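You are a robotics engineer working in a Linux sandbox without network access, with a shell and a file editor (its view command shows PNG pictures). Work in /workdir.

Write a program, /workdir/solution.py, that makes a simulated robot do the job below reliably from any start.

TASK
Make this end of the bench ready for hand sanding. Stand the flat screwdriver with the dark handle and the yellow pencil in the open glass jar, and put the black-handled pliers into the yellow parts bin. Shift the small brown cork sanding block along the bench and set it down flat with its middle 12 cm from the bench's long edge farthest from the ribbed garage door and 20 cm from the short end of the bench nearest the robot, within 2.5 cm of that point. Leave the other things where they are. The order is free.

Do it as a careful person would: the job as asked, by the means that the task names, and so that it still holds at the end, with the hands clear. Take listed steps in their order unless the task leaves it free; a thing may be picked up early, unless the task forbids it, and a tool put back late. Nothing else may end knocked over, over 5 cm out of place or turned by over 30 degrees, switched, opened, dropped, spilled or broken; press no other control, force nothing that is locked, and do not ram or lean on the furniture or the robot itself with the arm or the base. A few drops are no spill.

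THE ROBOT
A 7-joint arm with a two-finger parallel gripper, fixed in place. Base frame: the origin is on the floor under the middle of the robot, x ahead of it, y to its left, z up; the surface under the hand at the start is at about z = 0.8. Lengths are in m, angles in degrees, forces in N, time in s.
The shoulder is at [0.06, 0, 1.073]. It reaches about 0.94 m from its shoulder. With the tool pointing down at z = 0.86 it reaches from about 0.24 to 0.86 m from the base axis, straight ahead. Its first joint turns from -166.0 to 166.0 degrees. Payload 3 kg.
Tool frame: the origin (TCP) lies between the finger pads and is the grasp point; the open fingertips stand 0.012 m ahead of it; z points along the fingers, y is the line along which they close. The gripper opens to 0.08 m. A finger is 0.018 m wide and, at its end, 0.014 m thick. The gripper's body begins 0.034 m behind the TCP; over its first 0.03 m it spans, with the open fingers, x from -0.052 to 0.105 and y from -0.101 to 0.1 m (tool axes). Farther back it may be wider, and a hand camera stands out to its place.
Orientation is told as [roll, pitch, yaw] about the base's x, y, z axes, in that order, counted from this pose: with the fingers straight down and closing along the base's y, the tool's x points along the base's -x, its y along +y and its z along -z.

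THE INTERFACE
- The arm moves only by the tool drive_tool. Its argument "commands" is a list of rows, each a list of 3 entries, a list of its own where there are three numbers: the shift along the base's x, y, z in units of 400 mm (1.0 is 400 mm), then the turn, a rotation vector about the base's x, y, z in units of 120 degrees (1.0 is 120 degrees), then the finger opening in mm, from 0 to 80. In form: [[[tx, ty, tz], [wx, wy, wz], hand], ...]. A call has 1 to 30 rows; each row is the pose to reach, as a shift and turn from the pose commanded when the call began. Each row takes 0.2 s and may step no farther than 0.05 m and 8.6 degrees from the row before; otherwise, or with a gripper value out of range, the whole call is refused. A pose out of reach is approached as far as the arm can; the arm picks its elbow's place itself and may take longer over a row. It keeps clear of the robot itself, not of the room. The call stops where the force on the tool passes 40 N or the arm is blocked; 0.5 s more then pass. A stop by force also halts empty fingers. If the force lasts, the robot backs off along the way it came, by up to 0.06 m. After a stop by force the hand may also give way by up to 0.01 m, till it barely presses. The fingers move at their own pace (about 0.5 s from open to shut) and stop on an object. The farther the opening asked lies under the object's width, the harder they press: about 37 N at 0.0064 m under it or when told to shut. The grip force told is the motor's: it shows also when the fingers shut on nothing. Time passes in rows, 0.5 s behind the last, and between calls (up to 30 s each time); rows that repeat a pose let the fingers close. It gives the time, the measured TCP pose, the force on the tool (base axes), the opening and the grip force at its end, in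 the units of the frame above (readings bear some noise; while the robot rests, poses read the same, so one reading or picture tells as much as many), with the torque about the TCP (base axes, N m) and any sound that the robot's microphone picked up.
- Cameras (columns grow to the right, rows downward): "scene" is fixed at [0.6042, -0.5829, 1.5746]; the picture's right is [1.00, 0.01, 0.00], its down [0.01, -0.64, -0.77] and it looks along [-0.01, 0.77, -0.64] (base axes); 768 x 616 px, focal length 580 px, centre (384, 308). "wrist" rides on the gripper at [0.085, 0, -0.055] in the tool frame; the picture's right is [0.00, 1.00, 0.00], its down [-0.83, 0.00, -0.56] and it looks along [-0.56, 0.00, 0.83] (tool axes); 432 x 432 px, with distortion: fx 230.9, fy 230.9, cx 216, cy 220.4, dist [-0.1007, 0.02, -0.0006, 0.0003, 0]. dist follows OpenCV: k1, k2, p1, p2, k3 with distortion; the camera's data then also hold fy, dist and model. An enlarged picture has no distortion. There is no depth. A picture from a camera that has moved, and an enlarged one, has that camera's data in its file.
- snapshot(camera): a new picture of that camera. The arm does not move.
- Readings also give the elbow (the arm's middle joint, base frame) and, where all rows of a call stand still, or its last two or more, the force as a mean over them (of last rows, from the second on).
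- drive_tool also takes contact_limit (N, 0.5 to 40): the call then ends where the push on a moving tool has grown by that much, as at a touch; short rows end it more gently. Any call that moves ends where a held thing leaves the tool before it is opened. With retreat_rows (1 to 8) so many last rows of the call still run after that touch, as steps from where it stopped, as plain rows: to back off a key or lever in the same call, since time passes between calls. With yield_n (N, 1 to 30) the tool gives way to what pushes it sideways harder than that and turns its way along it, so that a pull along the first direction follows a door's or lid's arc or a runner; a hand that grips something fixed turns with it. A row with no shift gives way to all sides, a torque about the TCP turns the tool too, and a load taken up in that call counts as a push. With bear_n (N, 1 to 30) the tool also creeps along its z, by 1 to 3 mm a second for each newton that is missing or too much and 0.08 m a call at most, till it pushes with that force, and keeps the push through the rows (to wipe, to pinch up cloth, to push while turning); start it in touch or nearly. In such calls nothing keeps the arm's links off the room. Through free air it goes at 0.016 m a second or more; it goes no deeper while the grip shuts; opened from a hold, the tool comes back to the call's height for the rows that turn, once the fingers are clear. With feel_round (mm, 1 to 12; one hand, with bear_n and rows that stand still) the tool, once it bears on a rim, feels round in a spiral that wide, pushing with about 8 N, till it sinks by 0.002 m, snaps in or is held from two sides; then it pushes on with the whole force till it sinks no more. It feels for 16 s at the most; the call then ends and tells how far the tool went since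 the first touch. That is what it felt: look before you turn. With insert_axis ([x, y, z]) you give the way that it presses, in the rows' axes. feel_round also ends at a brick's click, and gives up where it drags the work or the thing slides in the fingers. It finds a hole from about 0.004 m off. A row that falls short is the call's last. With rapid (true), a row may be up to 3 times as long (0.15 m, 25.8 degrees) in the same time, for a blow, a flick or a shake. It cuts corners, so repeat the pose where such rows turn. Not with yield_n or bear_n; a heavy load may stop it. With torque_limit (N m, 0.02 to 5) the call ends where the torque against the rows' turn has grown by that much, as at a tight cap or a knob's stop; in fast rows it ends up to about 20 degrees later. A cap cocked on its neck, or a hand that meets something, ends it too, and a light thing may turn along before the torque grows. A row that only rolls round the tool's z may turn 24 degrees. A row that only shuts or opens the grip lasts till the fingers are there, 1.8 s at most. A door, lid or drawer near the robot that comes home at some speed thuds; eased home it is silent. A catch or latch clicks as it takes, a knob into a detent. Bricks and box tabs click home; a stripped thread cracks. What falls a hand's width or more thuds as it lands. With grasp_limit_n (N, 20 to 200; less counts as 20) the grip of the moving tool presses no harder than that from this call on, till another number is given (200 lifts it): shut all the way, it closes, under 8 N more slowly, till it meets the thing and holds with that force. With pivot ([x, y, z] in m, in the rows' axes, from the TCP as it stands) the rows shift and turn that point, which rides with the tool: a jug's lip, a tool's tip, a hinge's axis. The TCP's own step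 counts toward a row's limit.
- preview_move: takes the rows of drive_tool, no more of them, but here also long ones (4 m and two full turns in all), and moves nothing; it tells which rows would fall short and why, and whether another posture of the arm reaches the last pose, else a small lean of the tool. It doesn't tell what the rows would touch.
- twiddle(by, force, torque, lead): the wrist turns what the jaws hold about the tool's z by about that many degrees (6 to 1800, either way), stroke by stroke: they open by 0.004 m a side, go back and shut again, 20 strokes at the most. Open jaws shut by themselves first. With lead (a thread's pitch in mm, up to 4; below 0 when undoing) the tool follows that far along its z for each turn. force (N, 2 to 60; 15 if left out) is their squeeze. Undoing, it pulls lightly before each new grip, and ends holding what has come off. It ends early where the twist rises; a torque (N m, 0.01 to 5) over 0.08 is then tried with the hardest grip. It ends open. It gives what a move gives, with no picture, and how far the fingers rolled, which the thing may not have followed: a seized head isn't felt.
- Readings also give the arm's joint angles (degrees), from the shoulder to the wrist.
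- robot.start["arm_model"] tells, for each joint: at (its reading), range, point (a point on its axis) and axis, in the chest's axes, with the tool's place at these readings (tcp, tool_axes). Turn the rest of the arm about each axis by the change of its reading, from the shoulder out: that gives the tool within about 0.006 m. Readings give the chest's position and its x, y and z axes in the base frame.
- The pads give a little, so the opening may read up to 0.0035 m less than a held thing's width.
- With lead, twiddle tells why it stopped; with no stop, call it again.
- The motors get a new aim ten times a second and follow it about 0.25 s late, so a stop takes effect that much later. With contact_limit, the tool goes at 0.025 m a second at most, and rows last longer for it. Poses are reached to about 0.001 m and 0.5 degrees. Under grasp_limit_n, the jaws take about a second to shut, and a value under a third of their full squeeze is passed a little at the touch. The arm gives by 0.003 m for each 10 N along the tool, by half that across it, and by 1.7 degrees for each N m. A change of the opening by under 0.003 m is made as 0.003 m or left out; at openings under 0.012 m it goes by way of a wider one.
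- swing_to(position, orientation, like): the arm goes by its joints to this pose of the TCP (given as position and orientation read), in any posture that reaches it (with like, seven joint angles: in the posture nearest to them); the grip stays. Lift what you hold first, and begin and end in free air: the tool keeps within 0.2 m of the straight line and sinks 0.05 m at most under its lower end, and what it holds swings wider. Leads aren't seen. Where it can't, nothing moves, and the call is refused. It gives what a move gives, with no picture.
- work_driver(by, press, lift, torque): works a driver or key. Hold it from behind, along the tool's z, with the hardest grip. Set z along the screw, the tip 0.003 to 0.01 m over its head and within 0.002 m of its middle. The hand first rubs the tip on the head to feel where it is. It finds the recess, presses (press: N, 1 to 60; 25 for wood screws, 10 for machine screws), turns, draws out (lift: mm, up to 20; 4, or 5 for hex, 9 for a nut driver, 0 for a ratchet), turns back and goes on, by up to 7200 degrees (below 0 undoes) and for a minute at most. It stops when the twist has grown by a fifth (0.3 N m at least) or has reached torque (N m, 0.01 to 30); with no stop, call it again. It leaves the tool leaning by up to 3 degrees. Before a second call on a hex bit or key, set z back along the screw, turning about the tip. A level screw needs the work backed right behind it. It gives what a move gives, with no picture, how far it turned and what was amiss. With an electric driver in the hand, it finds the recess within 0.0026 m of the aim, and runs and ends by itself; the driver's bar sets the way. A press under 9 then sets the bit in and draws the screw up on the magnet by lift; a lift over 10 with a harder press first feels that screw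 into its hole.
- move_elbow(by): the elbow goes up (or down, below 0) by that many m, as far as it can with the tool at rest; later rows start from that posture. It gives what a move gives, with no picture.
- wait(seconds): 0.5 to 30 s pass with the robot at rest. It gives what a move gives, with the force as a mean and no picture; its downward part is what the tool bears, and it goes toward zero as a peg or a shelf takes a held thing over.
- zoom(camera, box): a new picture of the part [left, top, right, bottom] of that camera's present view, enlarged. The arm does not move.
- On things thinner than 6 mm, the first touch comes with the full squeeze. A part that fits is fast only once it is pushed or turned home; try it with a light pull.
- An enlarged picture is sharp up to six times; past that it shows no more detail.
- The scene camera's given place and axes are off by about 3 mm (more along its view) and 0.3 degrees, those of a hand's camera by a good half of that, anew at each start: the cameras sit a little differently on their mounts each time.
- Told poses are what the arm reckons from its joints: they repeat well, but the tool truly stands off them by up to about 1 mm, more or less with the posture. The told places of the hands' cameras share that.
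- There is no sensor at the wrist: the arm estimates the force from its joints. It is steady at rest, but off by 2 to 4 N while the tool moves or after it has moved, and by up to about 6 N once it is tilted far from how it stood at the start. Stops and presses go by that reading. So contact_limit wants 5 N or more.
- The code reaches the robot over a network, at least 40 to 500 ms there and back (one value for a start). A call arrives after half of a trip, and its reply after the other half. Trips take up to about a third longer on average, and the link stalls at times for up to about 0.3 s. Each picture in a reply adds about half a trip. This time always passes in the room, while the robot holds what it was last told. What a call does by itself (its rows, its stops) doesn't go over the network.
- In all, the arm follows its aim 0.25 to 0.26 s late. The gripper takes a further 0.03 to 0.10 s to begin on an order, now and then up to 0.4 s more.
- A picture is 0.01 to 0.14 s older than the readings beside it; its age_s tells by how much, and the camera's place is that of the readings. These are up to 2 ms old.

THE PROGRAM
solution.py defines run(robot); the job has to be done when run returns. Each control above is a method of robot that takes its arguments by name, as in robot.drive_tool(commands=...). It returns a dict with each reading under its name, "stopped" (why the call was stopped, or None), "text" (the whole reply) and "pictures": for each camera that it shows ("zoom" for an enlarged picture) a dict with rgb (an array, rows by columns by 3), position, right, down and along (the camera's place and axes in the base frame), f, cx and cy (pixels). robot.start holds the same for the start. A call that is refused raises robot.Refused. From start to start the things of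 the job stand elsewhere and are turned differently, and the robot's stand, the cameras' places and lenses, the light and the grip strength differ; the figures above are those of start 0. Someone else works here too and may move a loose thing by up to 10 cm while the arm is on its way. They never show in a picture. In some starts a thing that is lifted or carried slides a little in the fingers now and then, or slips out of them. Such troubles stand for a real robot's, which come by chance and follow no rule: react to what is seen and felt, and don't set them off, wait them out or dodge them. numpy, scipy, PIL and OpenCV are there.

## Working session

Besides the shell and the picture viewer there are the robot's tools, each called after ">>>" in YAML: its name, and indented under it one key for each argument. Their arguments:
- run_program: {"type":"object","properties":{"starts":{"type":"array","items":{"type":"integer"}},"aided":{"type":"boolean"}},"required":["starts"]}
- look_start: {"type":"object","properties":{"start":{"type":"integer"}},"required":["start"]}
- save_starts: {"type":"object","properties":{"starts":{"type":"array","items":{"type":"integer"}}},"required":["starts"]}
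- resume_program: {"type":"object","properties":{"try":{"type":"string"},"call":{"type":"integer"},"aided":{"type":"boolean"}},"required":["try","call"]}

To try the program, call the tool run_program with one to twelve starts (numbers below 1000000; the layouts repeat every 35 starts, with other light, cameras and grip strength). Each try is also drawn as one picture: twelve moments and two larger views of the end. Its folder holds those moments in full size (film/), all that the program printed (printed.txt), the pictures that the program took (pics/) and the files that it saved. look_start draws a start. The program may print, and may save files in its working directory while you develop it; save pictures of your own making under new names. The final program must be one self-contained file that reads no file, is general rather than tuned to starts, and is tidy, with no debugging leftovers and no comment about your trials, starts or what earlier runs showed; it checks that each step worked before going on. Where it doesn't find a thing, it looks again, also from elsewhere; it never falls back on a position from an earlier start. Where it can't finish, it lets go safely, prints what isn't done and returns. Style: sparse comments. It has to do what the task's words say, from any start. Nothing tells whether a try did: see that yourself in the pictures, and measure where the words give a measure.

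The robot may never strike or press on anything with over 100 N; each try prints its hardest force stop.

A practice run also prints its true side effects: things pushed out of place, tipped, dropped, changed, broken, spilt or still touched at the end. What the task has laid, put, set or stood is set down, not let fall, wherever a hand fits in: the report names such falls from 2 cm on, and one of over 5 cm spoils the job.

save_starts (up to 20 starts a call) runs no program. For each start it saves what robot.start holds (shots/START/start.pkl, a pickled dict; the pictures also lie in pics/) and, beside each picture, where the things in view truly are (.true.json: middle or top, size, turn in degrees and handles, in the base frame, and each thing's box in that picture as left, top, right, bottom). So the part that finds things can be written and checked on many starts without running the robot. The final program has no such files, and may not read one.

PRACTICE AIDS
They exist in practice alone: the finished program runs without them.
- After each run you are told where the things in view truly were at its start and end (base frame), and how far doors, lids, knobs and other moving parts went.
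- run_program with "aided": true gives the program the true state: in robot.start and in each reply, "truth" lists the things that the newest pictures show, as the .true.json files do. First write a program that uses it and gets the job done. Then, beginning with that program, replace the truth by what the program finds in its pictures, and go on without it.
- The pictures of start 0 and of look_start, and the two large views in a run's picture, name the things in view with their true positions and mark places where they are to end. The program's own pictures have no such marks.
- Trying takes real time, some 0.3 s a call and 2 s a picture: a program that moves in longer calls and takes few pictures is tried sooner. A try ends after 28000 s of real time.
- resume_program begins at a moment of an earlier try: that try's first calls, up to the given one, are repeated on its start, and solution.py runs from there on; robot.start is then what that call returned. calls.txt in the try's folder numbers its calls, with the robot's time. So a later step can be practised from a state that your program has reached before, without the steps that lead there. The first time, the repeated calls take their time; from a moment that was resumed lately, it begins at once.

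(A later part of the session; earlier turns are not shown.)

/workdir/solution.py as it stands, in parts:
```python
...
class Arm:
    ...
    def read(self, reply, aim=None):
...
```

```bash
cd /workdir && cat src/c_shapes.py src/e_view.py src/f_bench.py
```

```text
# ---------------------------------------------------------------- shapes

def tapered_box(levels, step):
    """Surface points of a solid given as (z, x_low, x_high, y_low, y_high) levels."""
    levels = np.array(levels, float)
    points = []
    for k, (a, b) in enumerate(zip(levels, levels[1:])):
        ts = span(0, 1, step / abs(b[0] - a[0]))
        for t in ts:
            z, x0, x1, y0, y1 = a + t * (b - a)
            x, y = combos(span(x0, x1, step), span(y0, y1, step))
            cap = (k == 0 and t == 0) or (k == len(levels) - 2 and t == 1)
            keep = cap | np.isin(x, (x0, x1)) | np.isin(y, (y0, y1))
            points.append(np.c_[x, y, np.full(len(x), z)][keep])
    return np.vstack(points)


FINGER = tapered_box([(0.012, -0.009, 0.009, 0, 0.0148), (-0.005, -0.009, 0.009, 0, 0.015),
                      (-0.022, -0.0105, 0.0105, 0.012, 0.0265), (-0.034, -0.0105, 0.0105, 0.012, 0.0265)], 0.0065)
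PALM = np.vstack([
    tapered_box([(-0.034, -0.019, 0.019, -0.1, 0.1), (-0.05, -0.023, 0.023, -0.104, 0.104)], 0.009),
    tapered_box([(-0.06, -0.025, 0.025, -0.104, 0.104), (-0.1, -0.032, 0.032, -0.104, 0.104),
                 (-0.16, -0.04, 0.04, -0.1, 0.1)], 0.022)])
FITTINGS = [
    tapered_box([(-0.044, -0.053, -0.03, -0.017, 0.017), (-0.084, -0.053, -0.03, -0.017, 0.017)], 0.01),
    tapered_box([(-0.048, 0.085, 0.1, -0.014, 0.014), (-0.06, 0.073, 0.107, -0.014, 0.014),
                 (-0.09, 0.073, 0.107, -0.014, 0.014)], 0.012),
    np.array([(0.03 + 0.045 * t, y, -0.087 + 0.02 * t) for t in span(0, 1, 0.2) for y in (-0.006, 0.006)]),
    np.vstack([0.048 * circle(14) + z * UP for z in span(-0.1, -0.29, 0.03)])]
HAND_BODY = np.vstack([PALM] + FITTINGS)
PAD_Z = 0.0035
CAMERA = frame(np.array([[0, 1, 0], [-0.829, 0, -0.559], [-0.559, 0, 0.829]]).T, [0.085, 0, -0.055])


def fingers(opening):
    finger = FINGER + [0, opening / 2, 0]
    return [finger, finger * [1, -1, 1]]


def hand_points(opening):
    return np.vstack(fingers(opening) + [HAND_BODY])


class Tool:
    """A long thing made of tubes, each a list of (x, y, radius) stations; +x is its working end."""

    def __init__(self, name, tubes, axis_height, pitch=0.0):
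        self.name = name
        self.tubes = [np.array(t, float) for t in tubes]
        self.resting = shift(z=axis_height) @ turn("y", pitch)
        self.reach = max(t[:, 0].max() for t in self.tubes)
        self.balls = np.vstack([np.c_[[np.interp(span(t[0, 0], t[-1, 0], 0.004), t[:, 0], c) for c in t.T]].T
                                for t in self.tubes])

    def points(self, grow=0.0):
        around = np.roll(circle(8), 1, axis=1)
        return np.vstack([[x, y, 0] + (r + grow) * around for x, y, r in self.balls[::2].tolist() + [self.balls[-1]]])


PENCIL = Tool("pencil", [[(-0.0735, 0, 0.0036), (0.057, 0, 0.0038), (0.0735, 0, 0.0008)]], 0.0037)
SCREWDRIVER = Tool("screwdriver", [[
    (-0.1075, 0, 0.009), (-0.103, 0, 0.0135), (-0.085, 0, 0.0157), (-0.043, 0, 0.0157), (-0.02, 0, 0.0108),
    (-0.006, 0, 0.0125), (0.003, 0, 0.008), (0.005, 0, 0.003), (0.1075, 0, 0.003)]], 0.0125, np.radians(3))
PLIERS = Tool("pliers", [
    [(-0.0865, 0.0205 * k, 0.0058), (-0.04, 0.0208 * k, 0.0062), (-0.01, 0.0185 * k, 0.0066),
     (0.013, 0.0145 * k, 0.0068), (0.016, 0.0135 * k, 0.004), (0.036, 0.007 * k, 0.005),
     (0.069, 0.0062 * k, 0.0062), (0.0865, 0.0035 * k, 0.0035)] for k in (-1, 1)], 0.0075)
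PLIERS_HINGE = 0.045
SPREADS = np.radians(span(0, 28, 4))

# Boxes (x_low, x_high, y_low, y_high, height) in the thing's own frame.
BLOCK_BOXES = [(-BLOCK_LENGTH / 2, BLOCK_LENGTH / 2, -BLOCK_WIDTH / 2, BLOCK_WIDTH / 2, BLOCK_HEIGHT)]
SANDER_BOXES = [(-0.065, 0.122, -0.055, 0.055, 0.05), (-0.02, 0.12, -0.04, 0.04, 0.177),
                (-0.115, 0, -0.022, 0.022, 0.165), (-0.085, 0.138, -0.058, 0.058, 0.026),
                (-0.18, -0.11, -0.012, 0.012, 0.13)]
BIN_BOXES = [(-0.1175, 0.1175, -0.075, -0.068, BIN_HEIGHT), (-0.1175, 0.1175, 0.068, 0.075, BIN_HEIGHT),
             (-0.1175, -0.105, -0.075, 0.075, BIN_HEIGHT), (0.11, 0.1175, -0.075, 0.075, BIN_HEIGHT),
             (-0.1175, 0.1175, -0.075, 0.075, BIN_FLOOR)]


def gaping(rows, spread):
    """Rows (x, y, ...) of the pliers' shape when they lie open by an angle."""
    rows = rows.copy()
    rows[:, 1] += np.sign(rows[:, 1]) * np.tan(spread / 2) * np.abs(rows[:, 0] - PLIERS_HINGE)
    return rows


class Terrain:
    """Heights of whatever the hand has to stay above."""
    CELL, HALF = 0.002, 1.3

    def __init__(self, level=0.0):
        self.heights = np.full((int(2 * self.HALF / self.CELL),) * 2, BENCH_Z + level, np.float32)

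    def cells(self, points):
        index = np.clip(((points[..., :2] + self.HALF) / self.CELL).astype(np.int32), 0, len(self.heights) - 1)
        return index[..., 0], index[..., 1]

    def window(self, pose, radius):
        """The cells round a pose, and their coordinates in its frame."""
        low = np.clip(((pose[:2, 3] - radius + self.HALF) / self.CELL).astype(int), 0, len(self.heights))
        high = np.clip(low + int(2 * radius / self.CELL) + 2, 0, len(self.heights))
        x, y = np.meshgrid(*[(np.arange(a, b) + 0.5) * self.CELL - self.HALF - c
                             for a, b, c in zip(low, high, pose[:2, 3])], indexing="ij")
        c, s = np.cos(heading(pose)), np.sin(heading(pose))
        return self.heights[low[0]:high[0], low[1]:high[1]], c * x + s * y, c * y - s * x

    def add_boxes(self, pose, boxes, side, top):
        cells, x, y = self.window(pose, 1.5 * np.abs(boxes)[:, :4].max() + side)
        for x0, x1, y0, y1, height in boxes:
            inside = np.hypot(x - np.clip(x, x0, x1), y - np.clip(y, y0, y1)) <= side
            cells[inside] = np.maximum(cells[inside], BENCH_Z + height + (top if height > 0.01 else 0))

    def add_ring(self, pose, inner, outer, height):
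        cells, x, y = self.window(pose, outer)
        inside = (np.hypot(x, y) >= inner) & (np.hypot(x, y) <= outer)
        cells[inside] = np.maximum(cells[inside], BENCH_Z + height)

    def add_balls(self, pose, balls, side, top):
        for centre, radius in zip(apply(pose, balls * [1, 1, 0]), balls[:, 2]):
            self.add_ring(shift(*centre), 0, radius + side, centre[2] - BENCH_Z + radius + top)

    def headroom(self, points):
        return points[..., 2] - self.heights[self.cells(points)]

    def clearance(self, points):
        """How far each set of points could sink."""
        return self.headroom(points).min(-1)

    def gap(self, poses, points):
        poses, points = poses.reshape(-1, 4, 4).astype(np.float32), points.astype(np.float32)
        return np.concatenate([self.clearance(apply(poses[k:k + 400], points)) for k in range(0, len(poses), 400)]
                              + [np.zeros(0)])


# ---------------------------------------------------------------- pictures

def lookup(image, pixels, border=np.nan):
    """Bilinear values at picture coordinates of any shape."""
    count = pixels.size // 2
    padded = np.full((-(-count // 1024) * 1024, 2), -9, np.float32)
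    padded[:count] = np.nan_to_num(pixels.reshape(-1, 2) - 0.5, nan=-9)
    values = cv2.remap(image, padded.reshape(-1, 1024, 2), None, cv2.INTER_LINEAR, borderValue=(border,) * 4)
    return values.reshape((-1,) + image.shape[2:])[:count].reshape(pixels.shape[:-1] + image.shape[2:])


def masked_blur(image, sigma):
    seen = np.isfinite(image)
    weight = cv2.GaussianBlur(seen.astype(np.float32), (0, 0), sigma)
    total = cv2.GaussianBlur(np.where(seen, image, 0).astype(np.float32), (0, 0), sigma)
    return np.where(seen, total / np.maximum(weight, 1e-6), np.nan)


def ramp(value, low, high):
    return np.clip((value - low) / (high - low), 0, 1)


class Camera:
    """What is learnt about one camera: how it truly sits on its mount, and how the bench looks in it."""

    def __init__(self, spread):
        self.spread = spread * np.array([0.003, 0.003, 0.004, 0.005, 0.005, 0.005])
        self.error = np.zeros(6)
        self.bench_colour = np.array([0.34, 0.14], np.float32)

    @staticmethod
    def correction(error):
        return frame(Rotation.from_rotvec(error[3:]).as_matrix(), error[:3])


class View:
    def __init__(self, picture, camera):
        self.camera = camera
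        self.told = frame(np.array([picture[k] for k in ("right", "down", "along")]).T, picture["position"])
        self.told[:3, :3] = Rotation.from_matrix(self.told[:3, :3]).as_matrix()
        self.focal, self.centre = picture["f"], np.array([picture["cx"], picture["cy"]])
        self.distortion = picture.get("dist")
        self.rgb = np.asarray(picture["rgb"], np.uint8)
        self.size = np.array(self.rgb.shape[1::-1])
        self.light = np.log(cv2.GaussianBlur(self.rgb.sum(2, np.float32) + 12, (0, 0), 0.5))

    @property
    def pose(self):
        return self.told @ Camera.correction(self.camera.error)

    def project(self, points):
        pose = self.pose.astype(np.float32)
        local = (np.asarray(points, np.float32) - pose[:3, 3]) @ pose[:3, :3]
        xy = local[..., :2] / np.where(local[..., 2:] > 0.005, local[..., 2:], np.nan)
        if self.distortion is not None:
            k1, k2, p1, p2, _ = np.asarray(self.distortion, np.float32)
            x, y = xy[..., 0], xy[..., 1]
            r2 = np.minimum(x * x + y * y, 4)
            gain = 1 + k1 * r2 + k2 * r2 * r2
            xy = np.stack([x * gain + 2 * p1 * x * y + p2 * (r2 + 2 * x * x),
                           y * gain + 2 * p2 * x * y + p1 * (r2 + 2 * y * y)], -1)
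        return xy * np.float32(self.focal) + self.centre.astype(np.float32)

    def covered(self, solids, grow=0):
        """The pixels that convex solids, given by their points, cover."""
        mask = np.zeros(self.light.shape, np.uint8)
        for points in solids:
            pixels = self.project(points)
            pixels = pixels[np.isfinite(pixels).all(1)].clip(-2e4, 2e4)
            if len(pixels) > 2:
                cv2.fillConvexPoly(mask, cv2.convexHull(pixels.astype(np.int32)), 1)
        return cv2.dilate(mask, np.ones((2 * grow + 1,) * 2, np.uint8)) > 0

    def hide(self, solids):
        self.light[self.covered(solids, 3)] = np.nan

    def colour(self, sigma):
        """Yellowness and redness, which change little with the light."""
        r, g, b = np.moveaxis(cv2.GaussianBlur(self.rgb + np.float32(4), (0, 0), sigma), -1, 0)
        return np.stack([np.log((r + g) / (2 * b)), np.log(r / g)], -1)

    def cue(self, name, solids=()):
        """A picture that is about 1 higher on a material than on the bench, with the solids blanked out."""
        sigma = 0.6 if name in ("dark", "steel", "pencil", "gold") else 1.3
        yellow, red = np.moveaxis(self.colour(sigma) - self.camera.bench_colour, -1, 0)
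        image = {
            "dark": lambda: -self.light - 2.2 * np.minimum(yellow, 0.3),
            "steel": lambda: ramp(-yellow, -0.05, 0.15),
            "pencil": lambda: ramp(yellow, 0.04, 0.32) * ramp(red, 0.42, 0.28),
            "gold": lambda: np.minimum(yellow, 0.7) * 2,
            "cork": lambda: (ramp(red, 0.055, 0.11) * ramp(red, 0.26, 0.2) * ramp(yellow - 3 * red, 0.12, 0.0)
                             * ramp(yellow, 0.08, 0.16)),
            "plastic": lambda: ramp(yellow - 1.5 * np.maximum(red, 0), 0.15, 0.4),
            "glass": lambda: ramp(0.35 * yellow - red, 0.02, 0.075) * ramp(yellow, 0.3, 0.15),
            "rust": lambda: ramp(red - 0.5 * yellow, 0.05, 0.14),
            "grey": lambda: ramp(-yellow, 0.03, 0.16),
        }[name]()
        image[np.isnan(self.light) | self.covered(solids)] = np.nan
        return image

    def sample(self, image, points):
        return lookup(image, self.project(points))

    def sharpness(self, points):
        """Pixels per millimetre, capped where more is of no use."""
        return np.minimum(self.focal / 1000 / np.linalg.norm(points - self.pose[:3, 3], axis=-1), 1.2)

    def overlooks(self, pose):
        """Whether the view is steep enough to tell where a thing lies; the fixed camera's always is."""
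        return self.distortion is None or unit(self.pose[:3, 3] - pose[:3, 3])[2] > 0.55

    def sees(self, points):
        return np.isfinite(self.sample(self.light, points))


class Grid:
    """Cells in a level plane; rows run along the frame's y and columns along its x."""

    def __init__(self, pose, xs, ys, cell):
        self.pose, self.cell = pose, cell
        self.xs, self.ys = np.arange(*xs, cell), np.arange(*ys, cell)
        x, y = np.meshgrid(self.xs, self.ys)
        self.points = apply(pose, np.stack([x, y, np.zeros_like(x)], -1)).astype(np.float32)

    def index(self, points):
        local = apply(np.linalg.inv(self.pose), points)
        return (local[..., :2] - [self.xs[0], self.ys[0]]) / self.cell

    def texture(self, view):
        sigma = 0.4 * self.cell * view.focal / (view.pose[2, 3] - BENCH_Z + 0.2)
        light = masked_blur(view.sample(masked_blur(view.light, sigma), self.points), 0.6)
        return np.clip(light - masked_blur(light, 4), -0.25, 0.25)


def polish(score, pose, moves, steps, rounds):
    """Pattern search; moves turns rows of offsets into transforms of the pose."""
    offsets = np.stack(combos(*[(0, -1, 1) if step else (0,) for step in steps]), 1) * steps
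    for size in rounds:
        for _ in range(6):
            poses = moves(pose, offsets * size)
            best = np.argmax(score(poses, size))
            pose = poses[best]
            if best == 0:
                break
    return pose


def slide(pose, offsets):
    """Move a pose over the bench, along and across its own heading."""
    level = shift(*pose[:3, 3]) @ turn("z", heading(pose))
    return level @ shift(offsets[:, 0], offsets[:, 1]) @ turn("z", offsets[:, 2]) @ np.linalg.inv(level) @ pose



# ---------------------------------------------------------------- the bench

def bench_edges(step):
    """Points on the end and the two long edges, with inward normals.

    The bench frame stands in the middle of the short end, with x running up the bench."""
    across, along = span(-0.41, 0.41, step), span(0.01, 0.8, step)
    points = [(0, y, 0) for y in across] + [(x, k * BENCH_WIDTH / 2, 0) for k in (-1, 1) for x in along]
    normals = [(1, 0, 0)] * len(across) + [(0, -k, 0) for k in (-1, 1) for _ in along]
    return np.array(points), np.array(normals, float)


def chipboard(view, grid):
    """From 1 where a view shows something bright, warm and flecked every way like the bench top, to -1."""
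    slopes = np.array(np.gradient(masked_blur(view.light, 1)))
    dy, dx = slopes * np.minimum(1, 0.05 / (np.hypot(*slopes) + 1e-6))
    xx, yy, xy = (masked_blur(product, 4) for product in (dx * dx, dy * dy, dx * dy))
    flecks = np.maximum(0, (xx + yy) / 2 - np.hypot((xx - yy) / 2, xy))
    bright = np.exp(masked_blur(view.light, 1.5)) * ramp(view.colour(2)[..., 0], 0.1, 0.2)
    image = np.log(1e-3 + bright * flecks ** 0.25)
    image = 2 * ramp(image - np.nanpercentile(image, 93), -0.9, -0.45) - 1
    return view.sample(image.astype(np.float32), grid.points)


def find_bench(views):
    """The end of the bench next to the robot: chipboard inside three edges and none outside them."""
    grid = Grid(flat(0, 0), (-1.8, 1.8), (-1.8, 1.8), 0.01)
    layers = np.array([chipboard(view, grid) for view in views])
    wood = (np.nansum(layers, 0) / np.maximum(np.isfinite(layers).sum(0), 1)).astype(np.float32)
    middle, half = (len(grid.xs) / 2,) * 2, int(round(BENCH_WIDTH / 2 / grid.cell))
    x, y = np.meshgrid(grid.xs, grid.ys)
    outside = np.hypot(np.maximum(x, 0), np.maximum(np.abs(y) - BENCH_WIDTH / 2, 0))
    allowed = (outside > 0.05) & (outside < 0.7) & (x > -1.1)
    best = (-np.inf, None)
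    for degrees in np.arange(0, 360, 1.5):
        turned = cv2.warpAffine(wood, cv2.getRotationMatrix2D(middle, degrees, 1), wood.shape)

        def mean(x0, x1, y0, y1):
            box = cv2.blur(turned, (x1 - x0, y1 - y0), anchor=(0, 0), borderType=cv2.BORDER_CONSTANT)
            return np.roll(box, (-y0, -x0), (0, 1))

        def beside(length, width):
            return sum(mean(0, length, *sorted((k * half, k * (half + width)))) for k in (-1, 1))

        edges = 1.5 * (mean(0, 8, -half, half) - mean(-8, 0, -half, half)) + beside(90, -8) - beside(90, 8)
        score = edges + 4 * mean(0, 140, -half, half) - 3 * mean(-30, 0, -half, half) - 2 * beside(130, 50)
        at = np.unravel_index(np.argmax(np.where(allowed, score, -np.inf)), score.shape)
        if score[at] > best[0]:
            best = (score[at], flat(0, 0, np.radians(degrees)) @ shift(x[at], y[at]))
    return best[1]


def fit_bench(views, bench):
    """Refine the bench frame on the step in brightness at its edges."""
    points, normals = bench_edges(0.008)

    def score(poses, size):
        at, inward = apply(poses, points), normals @ np.swapaxes(poses[:, :3, :3], 1, 2)
        total = np.zeros(len(poses))
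        for view in views:
            side_hidden = ((view.pose[:3, 3] - apply(bench, points)) * (normals @ bench[:3, :3].T)).sum(-1) > -0.02
            reach = 0.0015 + 0.001 * size
            step = view.sample(view.light, at + reach * inward) - view.sample(view.light, at - reach * inward)
            total += (np.nan_to_num(step).clip(-0.2, 0.6) * view.sharpness(at) * (0.3 + side_hidden)).sum(1)
        return total

    return polish(score, bench, slide, (0.001, 0.001, 0.002), (12, 6, 3, 1.5, 0.7))


def door_side(views, bench):
    """The side of the bench, as a sign of y, beyond which the most ribs run along it."""
    ribs = {}
    for side in (-1, 1):
        grid = Grid(bench, (-0.3, 1.5), sorted((0.46 * side, 1.2 * side)), 0.005)
        counts = [0]
        for view in views:
            slope = np.gradient(masked_blur(view.sample(view.light, grid.points), 1), axis=0)
            seen = np.isfinite(slope).sum(1)
            line = np.nansum(np.clip(slope / 0.03, -1, 1), 1) / np.maximum(seen, 80)
            counts.append(ndimage.label(line > 0.5)[1] + ndimage.label(line < -0.5)[1])
        ribs[side] = sum(sorted(counts)[-3:])
    if abs(ribs[1] - ribs[-1]) < 10:
        return None
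    return max(ribs, key=ribs.get)


def stereo_pairs(views):
    return [(i, j) for j in range(len(views)) for i in range(j)
            if np.linalg.norm(views[i].pose[:3, 3] - views[j].pose[:3, 3]) > 0.08]


def calibrate(views, bench):
    """Find how each camera sits on its mount, so that all views agree on the grain of the bench."""
    grid = Grid(bench, (0, 0.8), (-BENCH_WIDTH / 2, BENCH_WIDTH / 2), 0.002)
    textures = [grid.texture(view) for view in views]
    cameras = list({id(view.camera): view.camera for view in views}.values())
    size, slack = 24, 9
    matches = []
    for i, j in stereo_pairs(views):
        for r, c in zip(*combos(*[np.arange(slack, n - size - slack, size) for n in textures[0].shape])):
            patch = textures[i][r:r + size, c:c + size]
            area = textures[j][r - slack:r + size + slack, c - slack:c + size + slack]
            if not np.isfinite(patch.sum() + area.sum()):
                continue
            fit = cv2.matchTemplate(area, patch, cv2.TM_CCOEFF_NORMED)
            _, peak, _, (x, y) = cv2.minMaxLoc(fit)
            if peak > 0.65 and 0 < min(x, y) and max(x, y) < 2 * slack:
                fine = [(a - b) / (2 * (a + b - 2 * peak) - 1e-9)
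                        for a, _, b in (fit[y, x - 1:x + 2], fit[y - 1:y + 2, x])]
                point = grid.points[r + size // 2, c + size // 2]
                offset = bench[:3, :2] @ (np.array([x, y]) + fine - slack) * grid.cell
                matches.append(((i, j), (point, point + offset)))
    if len(matches) < 30:
        return
    index, points = (np.array(column) for column in zip(*matches))
    poses = np.array([view.pose for view in views])[index]
    rays = np.einsum("...ji,...j->...i", poses[..., :3, :3], points - poses[..., :3, 3])
    told = np.array([view.told for view in views])
    owner = [cameras.index(view.camera) for view in views]
    spread = np.array([camera.spread for camera in cameras])

    def misfit(errors):
        fixes = np.array([Camera.correction(e) for e in errors.reshape(-1, 6) * spread])
        eyes = (told @ fixes[owner])[index]
        ways = np.einsum("...ij,...j->...i", eyes[..., :3, :3], rays)
        hits = eyes[..., :2, 3] + ways[..., :2] * ((BENCH_Z - eyes[..., 2, 3]) / ways[..., 2])[..., None]
        return np.r_[(hits[:, 0] - hits[:, 1]).ravel() / 0.001, errors]

    errors = np.zeros(spread.size)
    for scale in (5, 1):
        errors = optimize.least_squares(misfit, errors, loss="cauchy", f_scale=scale, max_nfev=40).x
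    if np.abs(errors).max() < 6:
        for camera, error in zip(cameras, errors.reshape(-1, 6) * spread):
            camera.error = error


def bare_bench(views, grid):
    """Cells where two views show the same grain, so that nothing can lie there."""
    textures = [grid.texture(view) for view in views]
    best = np.zeros(textures[0].shape)
    for i, j in stereo_pairs(views):
        both = 0 * textures[i] * textures[j]
        aa, bb, ab = (masked_blur(both + textures[m] * textures[n], 4) for m, n in ((i, i), (j, j), (i, j)))
        best = np.fmax(best, ab / np.sqrt(aa * bb + 4e-7))
    return best > 0.65


def learn_colours(views, grid, bare):
    for camera in {view.camera for view in views}:
        colours = np.vstack([view.sample(view.colour(1.3), grid.points[bare])[view.sees(grid.points[bare])]
                             for view in views if view.camera is camera])
        if len(colours) > 500:
            camera.bench_colour = np.median(colours, 0)
```

```bash
cd /workdir && python - <<'E'
import ast,re,builtins
s=open('solution.py').read(); t=ast.parse(s)
names=set()
for n in ast.walk(t):
    if isinstance(n,(ast.FunctionDef,ast.ClassDef)): names.add(n.name)
    elif isinstance(n,ast.Name) and isinstance(n.ctx,ast.Store): names.add(n.id)
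    elif isinstance(n,ast.Attribute) and isinstance(n.ctx,ast.Store): names.add(n.attr)
    elif isinstance(n,ast.arg): names.add(n.arg)
    elif isinstance(n,ast.alias): names.add(n.asname or n.name)
print('once:',[n for n in names if len(re.findall(r'\b'+n+r'\b',s))<2])
print('undefined:',{n.id for n in ast.walk(t) if isinstance(n,ast.Name) and n.id not in names and not hasattr(builtins,n.id)})
for f in ast.walk(t):
    if isinstance(f,ast.FunctionDef):
        st={n.id for n in ast.walk(f) if isinstance(n,ast.Name) and isinstance(n.ctx,ast.Store)}|{a.arg for a in f.args.args}
        ld={n.id for n in ast.walk(f) if isinstance(n,ast.Name) and isinstance(n.ctx,ast.Load)}
        u=st-ld-{'_','self'}
        if u: print(f.name,u)
E
grep -n "#" solution.py | grep -v "\-\-\-\-"; wc -l solution.py
```

```text
once: []
undefined: {'trouble', 'refusal'}
117:        self.low[3] = np.radians(44)  # the elbow stays short of full stretch
353:# Boxes (x_low, x_high, y_low, y_high, height) in the thing's own frame.
460:# Holds by one end reach down into a container; holds near the middle carry a thing from place to place.
473:# The x, y and z of spots on top of a thing by which it can be dragged, the best first.
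762:        if name == "pliers":  # a grip on the handles shuts them, one on the head does not
1291:        if self.name in TOOLS:  # unlike the edge of something long, a tool does not go on past its ends
1413:        sight = self.contrasts(np.array([known, best]), 0.002)[1][0].min()  # the palm may hide all but the handle
1429:            handle = self.contrasts(pose[None], 0.002)[0][0, 0]  # seen end on, it hides the shaft
1532:    # -- moving
1591:    # -- looking
1751:    # -- handling
1944:                steps.remove("screwdriver")  # its handle would bar the way into the jar
1971 solution.py
grep: warning: stray \ before -
grep: warning: stray \ before -
grep: warning: stray \ before -
```

>>> run_program:
  starts: [175,176,177,178,179,180,181,182,183,184,185,186]
  aided: false

```text
start 175: the program ran to its end; ended at 385 s after 192 calls; force stops 0; side effects: none; picture: runs/047_start175/film.png
truly, at the start (base frame, m): flat screwdriver middle [0.527, 0.058, 0.813], turned -78.0 degrees; brush jar middle [0.701, 0.351, 0.879], turned 168.0 degrees; pencil middle [0.587, 0.175, 0.804], turned -32.0 degrees; pliers middle [0.721, -0.15, 0.808], turned 140.0 degrees; parts bin middle [0.892, 0.305, 0.862], turned -51.0 degrees; sanding block middle [0.402, 0.214, 0.815], turned -45.0 degrees
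truly, at the end (base frame, m): flat screwdriver middle [0.703, 0.334, 0.911], turned 96.0 degrees; brush jar middle [0.701, 0.351, 0.879], turned 168.0 degrees; pencil middle [0.705, 0.359, 0.872], turned -52.0 degrees; pliers middle [0.897, 0.312, 0.812], turned -170.0 degrees; parts bin middle [0.893, 0.305, 0.862], turned -51.0 degrees; sanding block middle [0.599, -0.077, 0.815], turned -45.0 degrees; sheet sander switch middle [0.809, 0.013, 0.969], slid to 0.0 (shut 0.0, open 0.01); rear paper clamp middle [0.794, -0.059, 0.819], turned to -0.0 degrees (shut 0.0, open 70.0); sheet sander middle [0.81, 0.004, 0.883], turned 97.0 degrees; front paper clamp middle [0.772, 0.121, 0.819], turned to -0.0 degrees (shut 0.0, open 70.0)
truly, parts that move: sheet sander switch slides from 0 (shut) to 10 (open) mm: 0 at the start, 0 to 0 on the way, 0 at the end; rear paper clamp turns from 0 (shut) to 70 (open) degrees: -0 at the start, -0 to -0 on the way, -0 at the end; front paper clamp turns from 0 (shut) to 70 (open) degrees: -0 at the start, -0 to -0 on the way, -0 at the end

start 176: the program ran to its end; ended at 419 s after 199 calls; force stops 0; side effects: none; picture: runs/047_start176/film.png
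truly, at the start (base frame, m): flat screwdriver middle [0.431, 0.464, 0.813], turned -33.0 degrees; brush jar middle [0.292, 0.645, 0.879], turned 103.0 degrees; pencil middle [0.391, 0.589, 0.804], turned 13.0 degrees; pliers middle [0.693, 0.365, 0.808], turned 159.0 degrees; parts bin middle [0.382, 0.846, 0.862], turned -83.0 degrees; sanding block middle [0.256, 0.486, 0.815], turned 0.0 degrees; bench top top [-0.44, 0.72, 0.8], turned 0.0 degrees; long mitred rail middle [0.085, 0.613, 0.819], turned 88.0 degrees; picture frame middle [-0.105, 0.626, 0.806], turned 0.0 degrees
truly, at the end (base frame, m): flat screwdriver middle [0.293, 0.645, 0.904], turned -6.0 degrees; brush jar middle [0.292, 0.645, 0.879], turned 103.0 degrees; pencil middle [0.288, 0.639, 0.871], turned 132.0 degrees; pliers middle [0.396, 0.863, 0.812], turned -147.0 degrees; parts bin middle [0.382, 0.847, 0.862], turned -82.0 degrees; sanding block middle [0.582, 0.42, 0.815], turned 180.0 degrees; bench top top [-0.44, 0.72, 0.8], turned 0.0 degrees; sheet sander switch middle [0.663, 0.631, 0.969], slid to 0.0 (shut 0.0, open 0.01); rear paper clamp middle [0.703, 0.57, 0.819], turned to -0.0 degrees (shut 0.0, open 70.0); sheet sander middle [0.67, 0.625, 0.883], turned 142.0 degrees; front paper clamp middle [0.56, 0.681, 0.819], turned to -0.0 degrees (shut 0.0, open 70.0)
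truly, parts that move: sheet sander switch slides from 0 (shut) to 10 (open) mm: 0 at the start, 0 to 0 on the way, 0 at the end; front paper clamp turns from 0 (shut) to 70 (open) degrees: -0 at the start, -0 to -0 on the way, -0 at the end; rear paper clamp turns from 0 (shut) to 70 (open) degrees: -0 at the start, -0 to -0 on the way, -0 at the end

start 177: the program ran to its end; ended at 437 s after 226 calls; force stops 0; side effects: none; picture: runs/047_start177/film.png
truly, at the start (base frame, m): flat screwdriver middle [0.279, 0.377, 0.813], turned -78.0 degrees; brush jar middle [0.27, 0.666, 0.879], turned -69.0 degrees; pencil middle [0.339, 0.494, 0.804], turned -32.0 degrees; pliers middle [0.448, 0.143, 0.808], turned 166.0 degrees; parts bin middle [0.617, 0.606, 0.862], turned -145.0 degrees; sanding block middle [0.095, 0.44, 0.815], turned -45.0 degrees
truly, at the end (base frame, m): flat screwdriver middle [0.272, 0.67, 0.904], turned -19.0 degrees; brush jar middle [0.27, 0.666, 0.879], turned -69.0 degrees; pencil middle [0.261, 0.663, 0.873], turned 154.0 degrees; pliers middle [0.616, 0.59, 0.812], turned -83.0 degrees; parts bin middle [0.618, 0.602, 0.862], turned -145.0 degrees; sanding block middle [0.354, 0.24, 0.815], turned -45.0 degrees; sheet sander switch middle [0.561, 0.332, 0.969], slid to 0.0 (shut 0.0, open 0.01); rear paper clamp middle [0.546, 0.26, 0.819], turned to -0.0 degrees (shut 0.0, open 70.0); sheet sander middle [0.562, 0.322, 0.883], turned 97.0 degrees; front paper clamp middle [0.524, 0.439, 0.819], turned to -0.0 degrees (shut 0.0, open 70.0)
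truly, parts that move: sheet sander switch slides from 0 (shut) to 10 (open) mm: 0 at the start, 0 to 0 on the way, 0 at the end; front paper clamp turns from 0 (shut) to 70 (open) degrees: -0 at the start, -0 to -0 on the way, -0 at the end; rear paper clamp turns from 0 (shut) to 70 (open) degrees: -0 at the start, -0 to -0 on the way, -0 at the end
pliers: the pliers slipped out of the fingers

start 178: the program ran to its end; ended at 461 s after 201 calls; force stops 0; side effects: none; picture: runs/047_start178/film.png
truly, at the start (base frame, m): flat screwdriver middle [0.562, -0.048, 0.813], turned -78.0 degrees; brush jar middle [0.629, 0.296, 0.879], turned 36.0 degrees; pencil middle [0.622, 0.069, 0.804], turned -32.0 degrees; pliers middle [0.627, -0.229, 0.808], turned -149.0 degrees; parts bin middle [0.902, 0.196, 0.862], turned -153.0 degrees; sanding block middle [0.364, -0.005, 0.815], turned -45.0 degrees; bench top top [0.127, 0.75, 0.8], turned -45.0 degrees
truly, at the end (base frame, m): flat screwdriver middle [0.628, 0.297, 0.903], turned 121.0 degrees; brush jar middle [0.629, 0.296, 0.879], turned 36.0 degrees; pencil middle [0.622, 0.293, 0.872], turned 110.0 degrees; pliers middle [0.916, 0.203, 0.812], turned 141.0 degrees; parts bin middle [0.902, 0.195, 0.862], turned -153.0 degrees; sanding block middle [0.636, -0.184, 0.815], turned -45.0 degrees; bench top top [0.127, 0.75, 0.8], turned -45.0 degrees; sheet sander switch middle [0.844, -0.093, 0.969], slid to 0.0 (shut 0.0, open 0.01); rear paper clamp middle [0.829, -0.165, 0.819], turned to -0.0 degrees (shut 0.0, open 70.0); sheet sander middle [0.845, -0.102, 0.883], turned 97.0 degrees; front paper clamp middle [0.807, 0.015, 0.819], turned to -0.0 degrees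 (shut 0.0, open 70.0)
truly, parts that move: sheet sander switch slides from 0 (shut) to 10 (open) mm: 0 at the start, 0 to 0 on the way, 0 at the end; front paper clamp turns from 0 (shut) to 70 (open) degrees: -0 at the start, -0 to -0 on the way, -0 at the end; rear paper clamp turns from 0 (shut) to 70 (open) degrees: -0 at the start, -0 to -0 on the way, -0 at the end

start 179: the program ran to its end; ended at 362 s after 169 calls; force stops 0; side effects: bench pliers was dropped, not set down; pliers was let fall 14 cm into its place; picture: runs/047_start179/film.png
truly, at the start (base frame, m): flat screwdriver middle [0.164, 0.569, 0.813], turned -123.0 degrees; brush jar middle [0.472, 0.743, 0.879], turned -22.0 degrees; pencil middle [0.289, 0.609, 0.804], turned -77.0 degrees; pliers middle [0.062, 0.285, 0.808], turned -103.0 degrees; parts bin middle [0.68, 0.424, 0.862], turned 174.0 degrees; sanding block middle [0.36, 0.731, 0.815], turned -90.0 degrees; bench top top [0.42, 1.44, 0.8], turned -90.0 degrees
truly, at the end (base frame, m): flat screwdriver middle [0.473, 0.744, 0.903], turned 2.0 degrees; brush jar middle [0.472, 0.743, 0.879], turned -22.0 degrees; pencil middle [0.483, 0.757, 0.876], turned -32.0 degrees; pliers middle [0.722, 0.47, 0.875], turned -149.0 degrees; parts bin middle [0.683, 0.424, 0.862], turned 174.0 degrees; sanding block middle [0.118, 0.421, 0.815], turned 89.0 degrees; bench top top [0.42, 1.44, 0.8], turned -90.0 degrees; sheet sander switch middle [0.331, 0.337, 0.969], slid to 0.0 (shut 0.0, open 0.01); sheet sander middle [0.325, 0.33, 0.883], turned 52.0 degrees; rear paper clamp middle [0.27, 0.297, 0.819], turned to -0.0 degrees (shut 0.0, open 70.0); front paper clamp middle [0.381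, 0.44, 0.819], turned to -0.0 degrees (shut 0.0, open 70.0)
truly, parts that move: sheet sander switch slides from 0 (shut) to 10 (open) mm: 0 at the start, 0 to 0 on the way, 0 at the end; front paper clamp turns from 0 (shut) to 70 (open) degrees: -0 at the start, -0 to -0 on the way, -0 at the end; rear paper clamp turns from 0 (shut) to 70 (open) degrees: -0 at the start, -0 to -0 on the way, -0 at the end
pliers: the pliers slipped out of the fingers

start 180: the program ran to its end; ended at 387 s after 170 calls; force stops 0; side effects: none; picture: runs/047_start180/film.png
truly, at the start (base frame, m): flat screwdriver middle [0.589, 0.216, 0.813], turned -168.0 degrees; brush jar middle [0.867, 0.003, 0.879], turned -143.0 degrees; pencil middle [0.706, 0.156, 0.804], turned -122.0 degrees; pliers middle [0.345, 0.113, 0.808], turned 101.0 degrees; parts bin middle [0.812, -0.267, 0.862], turned 11.0 degrees; sanding block middle [0.599, 0.4, 0.815], turned -135.0 degrees; bench top top [1.386, 0.651, 0.8], turned -135.0 degrees; sheet sander switch middle [0.543, -0.066, 0.969], slid to 0.0 (shut 0.0, open 0.01); sheet sander middle [0.534, -0.067, 0.883], turned 7.0 degrees; rear paper clamp middle [0.472, -0.051, 0.819], turned to -0.0 degrees (shut 0.0, open 70.0)
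truly, at the end (base frame, m): flat screwdriver middle [0.875, -0.003, 0.909], turned 135.0 degrees; brush jar middle [0.867, 0.003, 0.879], turned -143.0 degrees; pencil middle [0.875, 0.008, 0.871], turned -13.0 degrees; pliers middle [0.83, -0.286, 0.812], turned 112.0 degrees; parts bin middle [0.812, -0.268, 0.862], turned 12.0 degrees; sanding block middle [0.454, 0.142, 0.815], turned -135.0 degrees; sheet sander switch middle [0.543, -0.066, 0.969], slid to 0.0 (shut 0.0, open 0.01); rear paper clamp middle [0.472, -0.051, 0.819], turned to -0.0 degrees (shut 0.0, open 70.0); sheet sander middle [0.534, -0.067, 0.883], turned 7.0 degrees; front paper clamp middle [0.651, -0.029, 0.819], turned to -0.0 degrees (shut 0.0, open 70.0)
truly, parts that move: sheet sander switch slides from 0 (shut) to 10 (open) mm: 0 at the start, 0 to 0 on the way, 0 at the end; rear paper clamp turns from 0 (shut) to 70 (open) degrees: -0 at the start, -0 to -0 on the way, -0 at the end; front paper clamp turns from 0 (shut) to 70 (open) degrees: -0 at the start, -0 to -0 on the way, -0 at the end
screwdriver: the screwdriver slipped out of the fingers

start 181: the program ran to its end; ended at 465 s after 234 calls; force stops 0; side effects: none; picture: runs/047_start181/film.png
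truly, at the start (base frame, m): flat screwdriver middle [0.164, 0.669, 0.813], turned -123.0 degrees; brush jar middle [0.434, 0.836, 0.879], turned -20.0 degrees; pencil middle [0.289, 0.709, 0.804], turned -77.0 degrees; pliers middle [0.154, 0.428, 0.808], turned 83.0 degrees; parts bin middle [0.674, 0.634, 0.862], turned -56.0 degrees; sanding block middle [0.026, 0.685, 0.815], turned -90.0 degrees; bench top top [0.42, 1.54, 0.8], turned -90.0 degrees
truly, at the end (base frame, m): flat screwdriver middle [0.435, 0.837, 0.904], turned 29.0 degrees; brush jar middle [0.434, 0.836, 0.879], turned -20.0 degrees; pencil middle [0.44, 0.855, 0.876], turned -32.0 degrees; pliers middle [0.68, 0.639, 0.812], turned -145.0 degrees; parts bin middle [0.673, 0.634, 0.862], turned -56.0 degrees; sanding block middle [0.123, 0.52, 0.815], turned -90.0 degrees; bench top top [0.42, 1.54, 0.8], turned -90.0 degrees; sheet sander switch middle [0.331, 0.437, 0.969], slid to 0.0 (shut 0.0, open 0.01); rear paper clamp middle [0.27, 0.397, 0.819], turned to -0.0 degrees (shut 0.0, open 70.0); sheet sander middle [0.325, 0.43, 0.883], turned 52.0 degrees; front paper clamp middle [0.381, 0.54, 0.819], turned to -0.0 degrees (shut 0.0, open 70.0)
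truly, parts that move: sheet sander switch slides from 0 (shut) to 10 (open) mm: 0 at the start, 0 to 0 on the way, 0 at the end; front paper clamp turns from 0 (shut) to 70 (open) degrees: -0 at the start, -0 to -0 on the way, -0 at the end; rear paper clamp turns from 0 (shut) to 70 (open) degrees: -0 at the start, -0 to -0 on the way, -0 at the end

start 182: the program ran to its end; ended at 402 s after 172 calls; force stops 0; side effects: none; picture: runs/047_start182/film.png
truly, at the start (base frame, m): flat screwdriver middle [0.279, 0.306, 0.813], turned -78.0 degrees; brush jar middle [0.358, 0.682, 0.879], turned 62.0 degrees; pencil middle [0.339, 0.423, 0.804], turned -32.0 degrees; pliers middle [0.402, 0.069, 0.808], turned -91.0 degrees; parts bin middle [0.727, 0.528, 0.862], turned -55.0 degrees; sanding block middle [0.057, 0.356, 0.815], turned -45.0 degrees
truly, at the end (base frame, m): flat screwdriver middle [0.357, 0.683, 0.904], turned 140.0 degrees; brush jar middle [0.358, 0.682, 0.879], turned 62.0 degrees; pencil middle [0.344, 0.683, 0.874], turned 73.0 degrees; parts bin middle [0.727, 0.528, 0.862], turned -55.0 degrees; sanding block middle [0.351, 0.17, 0.815], turned 135.0 degrees; sheet sander switch middle [0.561, 0.261, 0.969], slid to 0.0 (shut 0.0, open 0.01); rear paper clamp middle [0.546, 0.189, 0.819], turned to -0.0 degrees (shut 0.0, open 70.0); sheet sander middle [0.562, 0.252, 0.883], turned 97.0 degrees; front paper clamp middle [0.524, 0.369, 0.819], turned to -0.0 degrees (shut 0.0, open 70.0)
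truly, parts that move: sheet sander switch slides from 0 (shut) to 10 (open) mm: 0 at the start, 0 to 0 on the way, 0 at the end; front paper clamp turns from 0 (shut) to 70 (open) degrees: -0 at the start, -0 to -0 on the way, -0 at the end; rear paper clamp turns from 0 (shut) to 70 (open) degrees: -0 at the start, -0 to -0 on the way, -0 at the end

start 183: the program ran to its end; ended at 318 s after 140 calls; force stops 0; side effects: none; picture: runs/047_start183/film.png
truly, at the start (base frame, m): flat screwdriver middle [0.447, 0.357, 0.813], turned -168.0 degrees; brush jar middle [0.819, 0.24, 0.879], turned 95.0 degrees; pencil middle [0.564, 0.297, 0.804], turned -122.0 degrees; pliers middle [0.282, 0.218, 0.808], turned -144.0 degrees; parts bin middle [0.737, -0.082, 0.862], turned 56.0 degrees; sanding block middle [0.523, 0.518, 0.815], turned -135.0 degrees; sheet sander switch middle [0.402, 0.075, 0.969], slid to 0.0 (shut 0.0, open 0.01); sheet sander middle [0.393, 0.074, 0.883], turned 7.0 degrees; rear paper clamp middle [0.33, 0.09, 0.819], turned to -0.0 degrees (shut 0.0, open 70.0); front paper clamp middle [0.51, 0.112, 0.819], turned to -0.0 degrees (shut 0.0, open 70.0)
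truly, at the end (base frame, m): flat screwdriver middle [0.824, 0.249, 0.908], turned -110.0 degrees; brush jar middle [0.819, 0.24, 0.879], turned 95.0 degrees; pencil middle [0.829, 0.242, 0.872], turned -112.0 degrees; pliers middle [0.742, -0.084, 0.812], turned 149.0 degrees; parts bin middle [0.737, -0.082, 0.862], turned 56.0 degrees; sanding block middle [0.311, 0.284, 0.815], turned -135.0 degrees; sheet sander switch middle [0.402, 0.075, 0.969], slid to 0.0 (shut 0.0, open 0.01); rear paper clamp middle [0.33, 0.09, 0.819], turned to -0.0 degrees (shut 0.0, open 70.0); sheet sander middle [0.393, 0.074, 0.883], turned 7.0 degrees; front paper clamp middle [0.51, 0.112, 0.819], turned to -0.0 degrees (shut 0.0, open 70.0)
truly, parts that move: sheet sander switch slides from 0 (shut) to 10 (open) mm: 0 at the start, 0 to 0 on the way, 0 at the end; rear paper clamp turns from 0 (shut) to 70 (open) degrees: -0 at the start, -0 to -0 on the way, -0 at the end; front paper clamp turns from 0 (shut) to 70 (open) degrees: -0 at the start, -0 to -0 on the way, -0 at the end

start 184: the program ran to its end; ended at 358 s after 191 calls; force stops 0; side effects: none; picture: runs/047_start184/film.png
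truly, at the start (base frame, m): flat screwdriver middle [0.331, 0.464, 0.813], turned -33.0 degrees; brush jar middle [0.124, 0.753, 0.879], turned 84.0 degrees; pencil middle [0.291, 0.589, 0.804], turned 13.0 degrees; pliers middle [0.478, 0.332, 0.808], turned -2.0 degrees; parts bin middle [0.359, 0.871, 0.862], turned 78.0 degrees; sanding block middle [0.101, 0.385, 0.815], turned 0.0 degrees; bench top top [-0.54, 0.72, 0.8], turned 0.0 degrees; long mitred rail middle [-0.015, 0.613, 0.819], turned 88.0 degrees
truly, at the end (base frame, m): flat screwdriver middle [0.125, 0.753, 0.904], turned -9.0 degrees; brush jar middle [0.124, 0.753, 0.879], turned 84.0 degrees; pencil middle [0.125, 0.76, 0.871], turned 1.0 degrees; pliers middle [0.388, 0.903, 0.812], turned 169.0 degrees; parts bin middle [0.36, 0.872, 0.862], turned 78.0 degrees; sanding block middle [0.482, 0.42, 0.815], turned -1.0 degrees; bench top top [-0.54, 0.72, 0.8], turned 0.0 degrees; sheet sander switch middle [0.563, 0.631, 0.969], slid to 0.0 (shut 0.0, open 0.01); rear paper clamp middle [0.603, 0.57, 0.819], turned to -0.0 degrees (shut 0.0, open 70.0); sheet sander middle [0.57, 0.625, 0.883], turned 142.0 degrees; front paper clamp middle [0.46, 0.681, 0.819], turned to -0.0 degrees (shut 0.0, open 70.0)
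truly, parts that move: sheet sander switch slides from 0 (shut) to 10 (open) mm: 0 at the start, 0 to 0 on the way, 0 at the end; front paper clamp turns from 0 (shut) to 70 (open) degrees: -0 at the start, -0 to -0 on the way, -0 at the end; rear paper clamp turns from 0 (shut) to 70 (open) degrees: -0 at the start, -0 to -0 on the way, -0 at the end

start 185: the program ran to its end; ended at 329 s after 174 calls; force stops 0; side effects: none; picture: runs/047_start185/film.png
truly, at the start (base frame, m): flat screwdriver middle [0.527, -0.012, 0.813], turned -78.0 degrees; brush jar middle [0.581, 0.33, 0.879], turned 15.0 degrees; pencil middle [0.587, 0.105, 0.804], turned -32.0 degrees; pliers middle [0.593, -0.254, 0.808], turned -65.0 degrees; parts bin middle [0.906, 0.221, 0.862], turned -148.0 degrees; sanding block middle [0.402, -0.051, 0.815], turned -45.0 degrees; bench top top [0.092, 0.785, 0.8], turned -45.0 degrees; long mitred rail middle [0.387, 0.339, 0.819], turned 43.0 degrees; picture frame middle [0.262, 0.482, 0.806], turned -45.0 degrees
truly, at the end (base frame, m): flat screwdriver middle [0.579, 0.33, 0.903], turned 132.0 degrees; brush jar middle [0.581, 0.33, 0.879], turned 15.0 degrees; pencil middle [0.575, 0.327, 0.871], turned 99.0 degrees; pliers middle [0.914, 0.227, 0.812], turned 151.0 degrees; parts bin middle [0.905, 0.222, 0.862], turned -148.0 degrees; sanding block middle [0.602, -0.147, 0.815], turned -45.0 degrees; bench top top [0.092, 0.785, 0.8], turned -45.0 degrees; sheet sander switch middle [0.809, -0.057, 0.969], slid to 0.0 (shut 0.0, open 0.01); rear paper clamp middle [0.794, -0.129, 0.819], turned to -0.0 degrees (shut 0.0, open 70.0); sheet sander middle [0.81, -0.066, 0.883], turned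 97.0 degrees; front paper clamp middle [0.771, 0.05, 0.819], turned to -0.0 degrees (shut 0.0, open 70.0)
truly, parts that move: front paper clamp turns from 0 (shut) to 70 (open) degrees: -0 at the start, -0 to -0 on the way, -0 at the end; sheet sander switch slides from 0 (shut) to 10 (open) mm: 0 at the start, 0 to 0 on the way, 0 at the end; rear paper clamp turns from 0 (shut) to 70 (open) degrees: -0 at the start, -0 to -0 on the way, -0 at the end

start 186: the program ran to its end; ended at 388 s after 177 calls; force stops 0; side effects: none; picture: runs/047_start186/film.png
truly, at the start (base frame, m): flat screwdriver middle [0.527, -0.012, 0.813], turned -78.0 degrees; brush jar middle [0.471, 0.249, 0.879], turned 39.0 degrees; pencil middle [0.587, 0.105, 0.804], turned -32.0 degrees; pliers middle [0.674, -0.256, 0.808], turned 92.0 degrees; parts bin middle [0.723, 0.293, 0.862], turned -71.0 degrees; sanding block middle [0.425, -0.094, 0.815], turned -45.0 degrees; bench top top [0.092, 0.785, 0.8], turned -45.0 degrees
truly, at the end (base frame, m): flat screwdriver middle [0.472, 0.251, 0.904], turned -14.0 degrees; brush jar middle [0.471, 0.249, 0.879], turned 39.0 degrees; pencil middle [0.466, 0.259, 0.866], turned 132.0 degrees; parts bin middle [0.725, 0.294, 0.862], turned -71.0 degrees; sanding block middle [0.602, -0.149, 0.815], turned 135.0 degrees; bench top top [0.092, 0.785, 0.8], turned -45.0 degrees; sheet sander switch middle [0.809, -0.058, 0.969], slid to 0.0 (shut 0.0, open 0.01); rear paper clamp middle [0.794, -0.129, 0.819], turned to -0.0 degrees (shut 0.0, open 70.0); sheet sander middle [0.81, -0.067, 0.883], turned 97.0 degrees; front paper clamp middle [0.772, 0.05, 0.819], turned to -0.0 degrees (shut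 0.0, open 70.0)
truly, parts that move: sheet sander switch slides from 0 (shut) to 10 (open) mm: 0 at the start, 0 to 0 on the way, 0 at the end; rear paper clamp turns from 0 (shut) to 70 (open) degrees: -0 at the start, -0 to -0 on the way, -0 at the end; front paper clamp turns from 0 (shut) to 70 (open) degrees: -0 at the start, -0 to -0 on the way, -0 at the end
```

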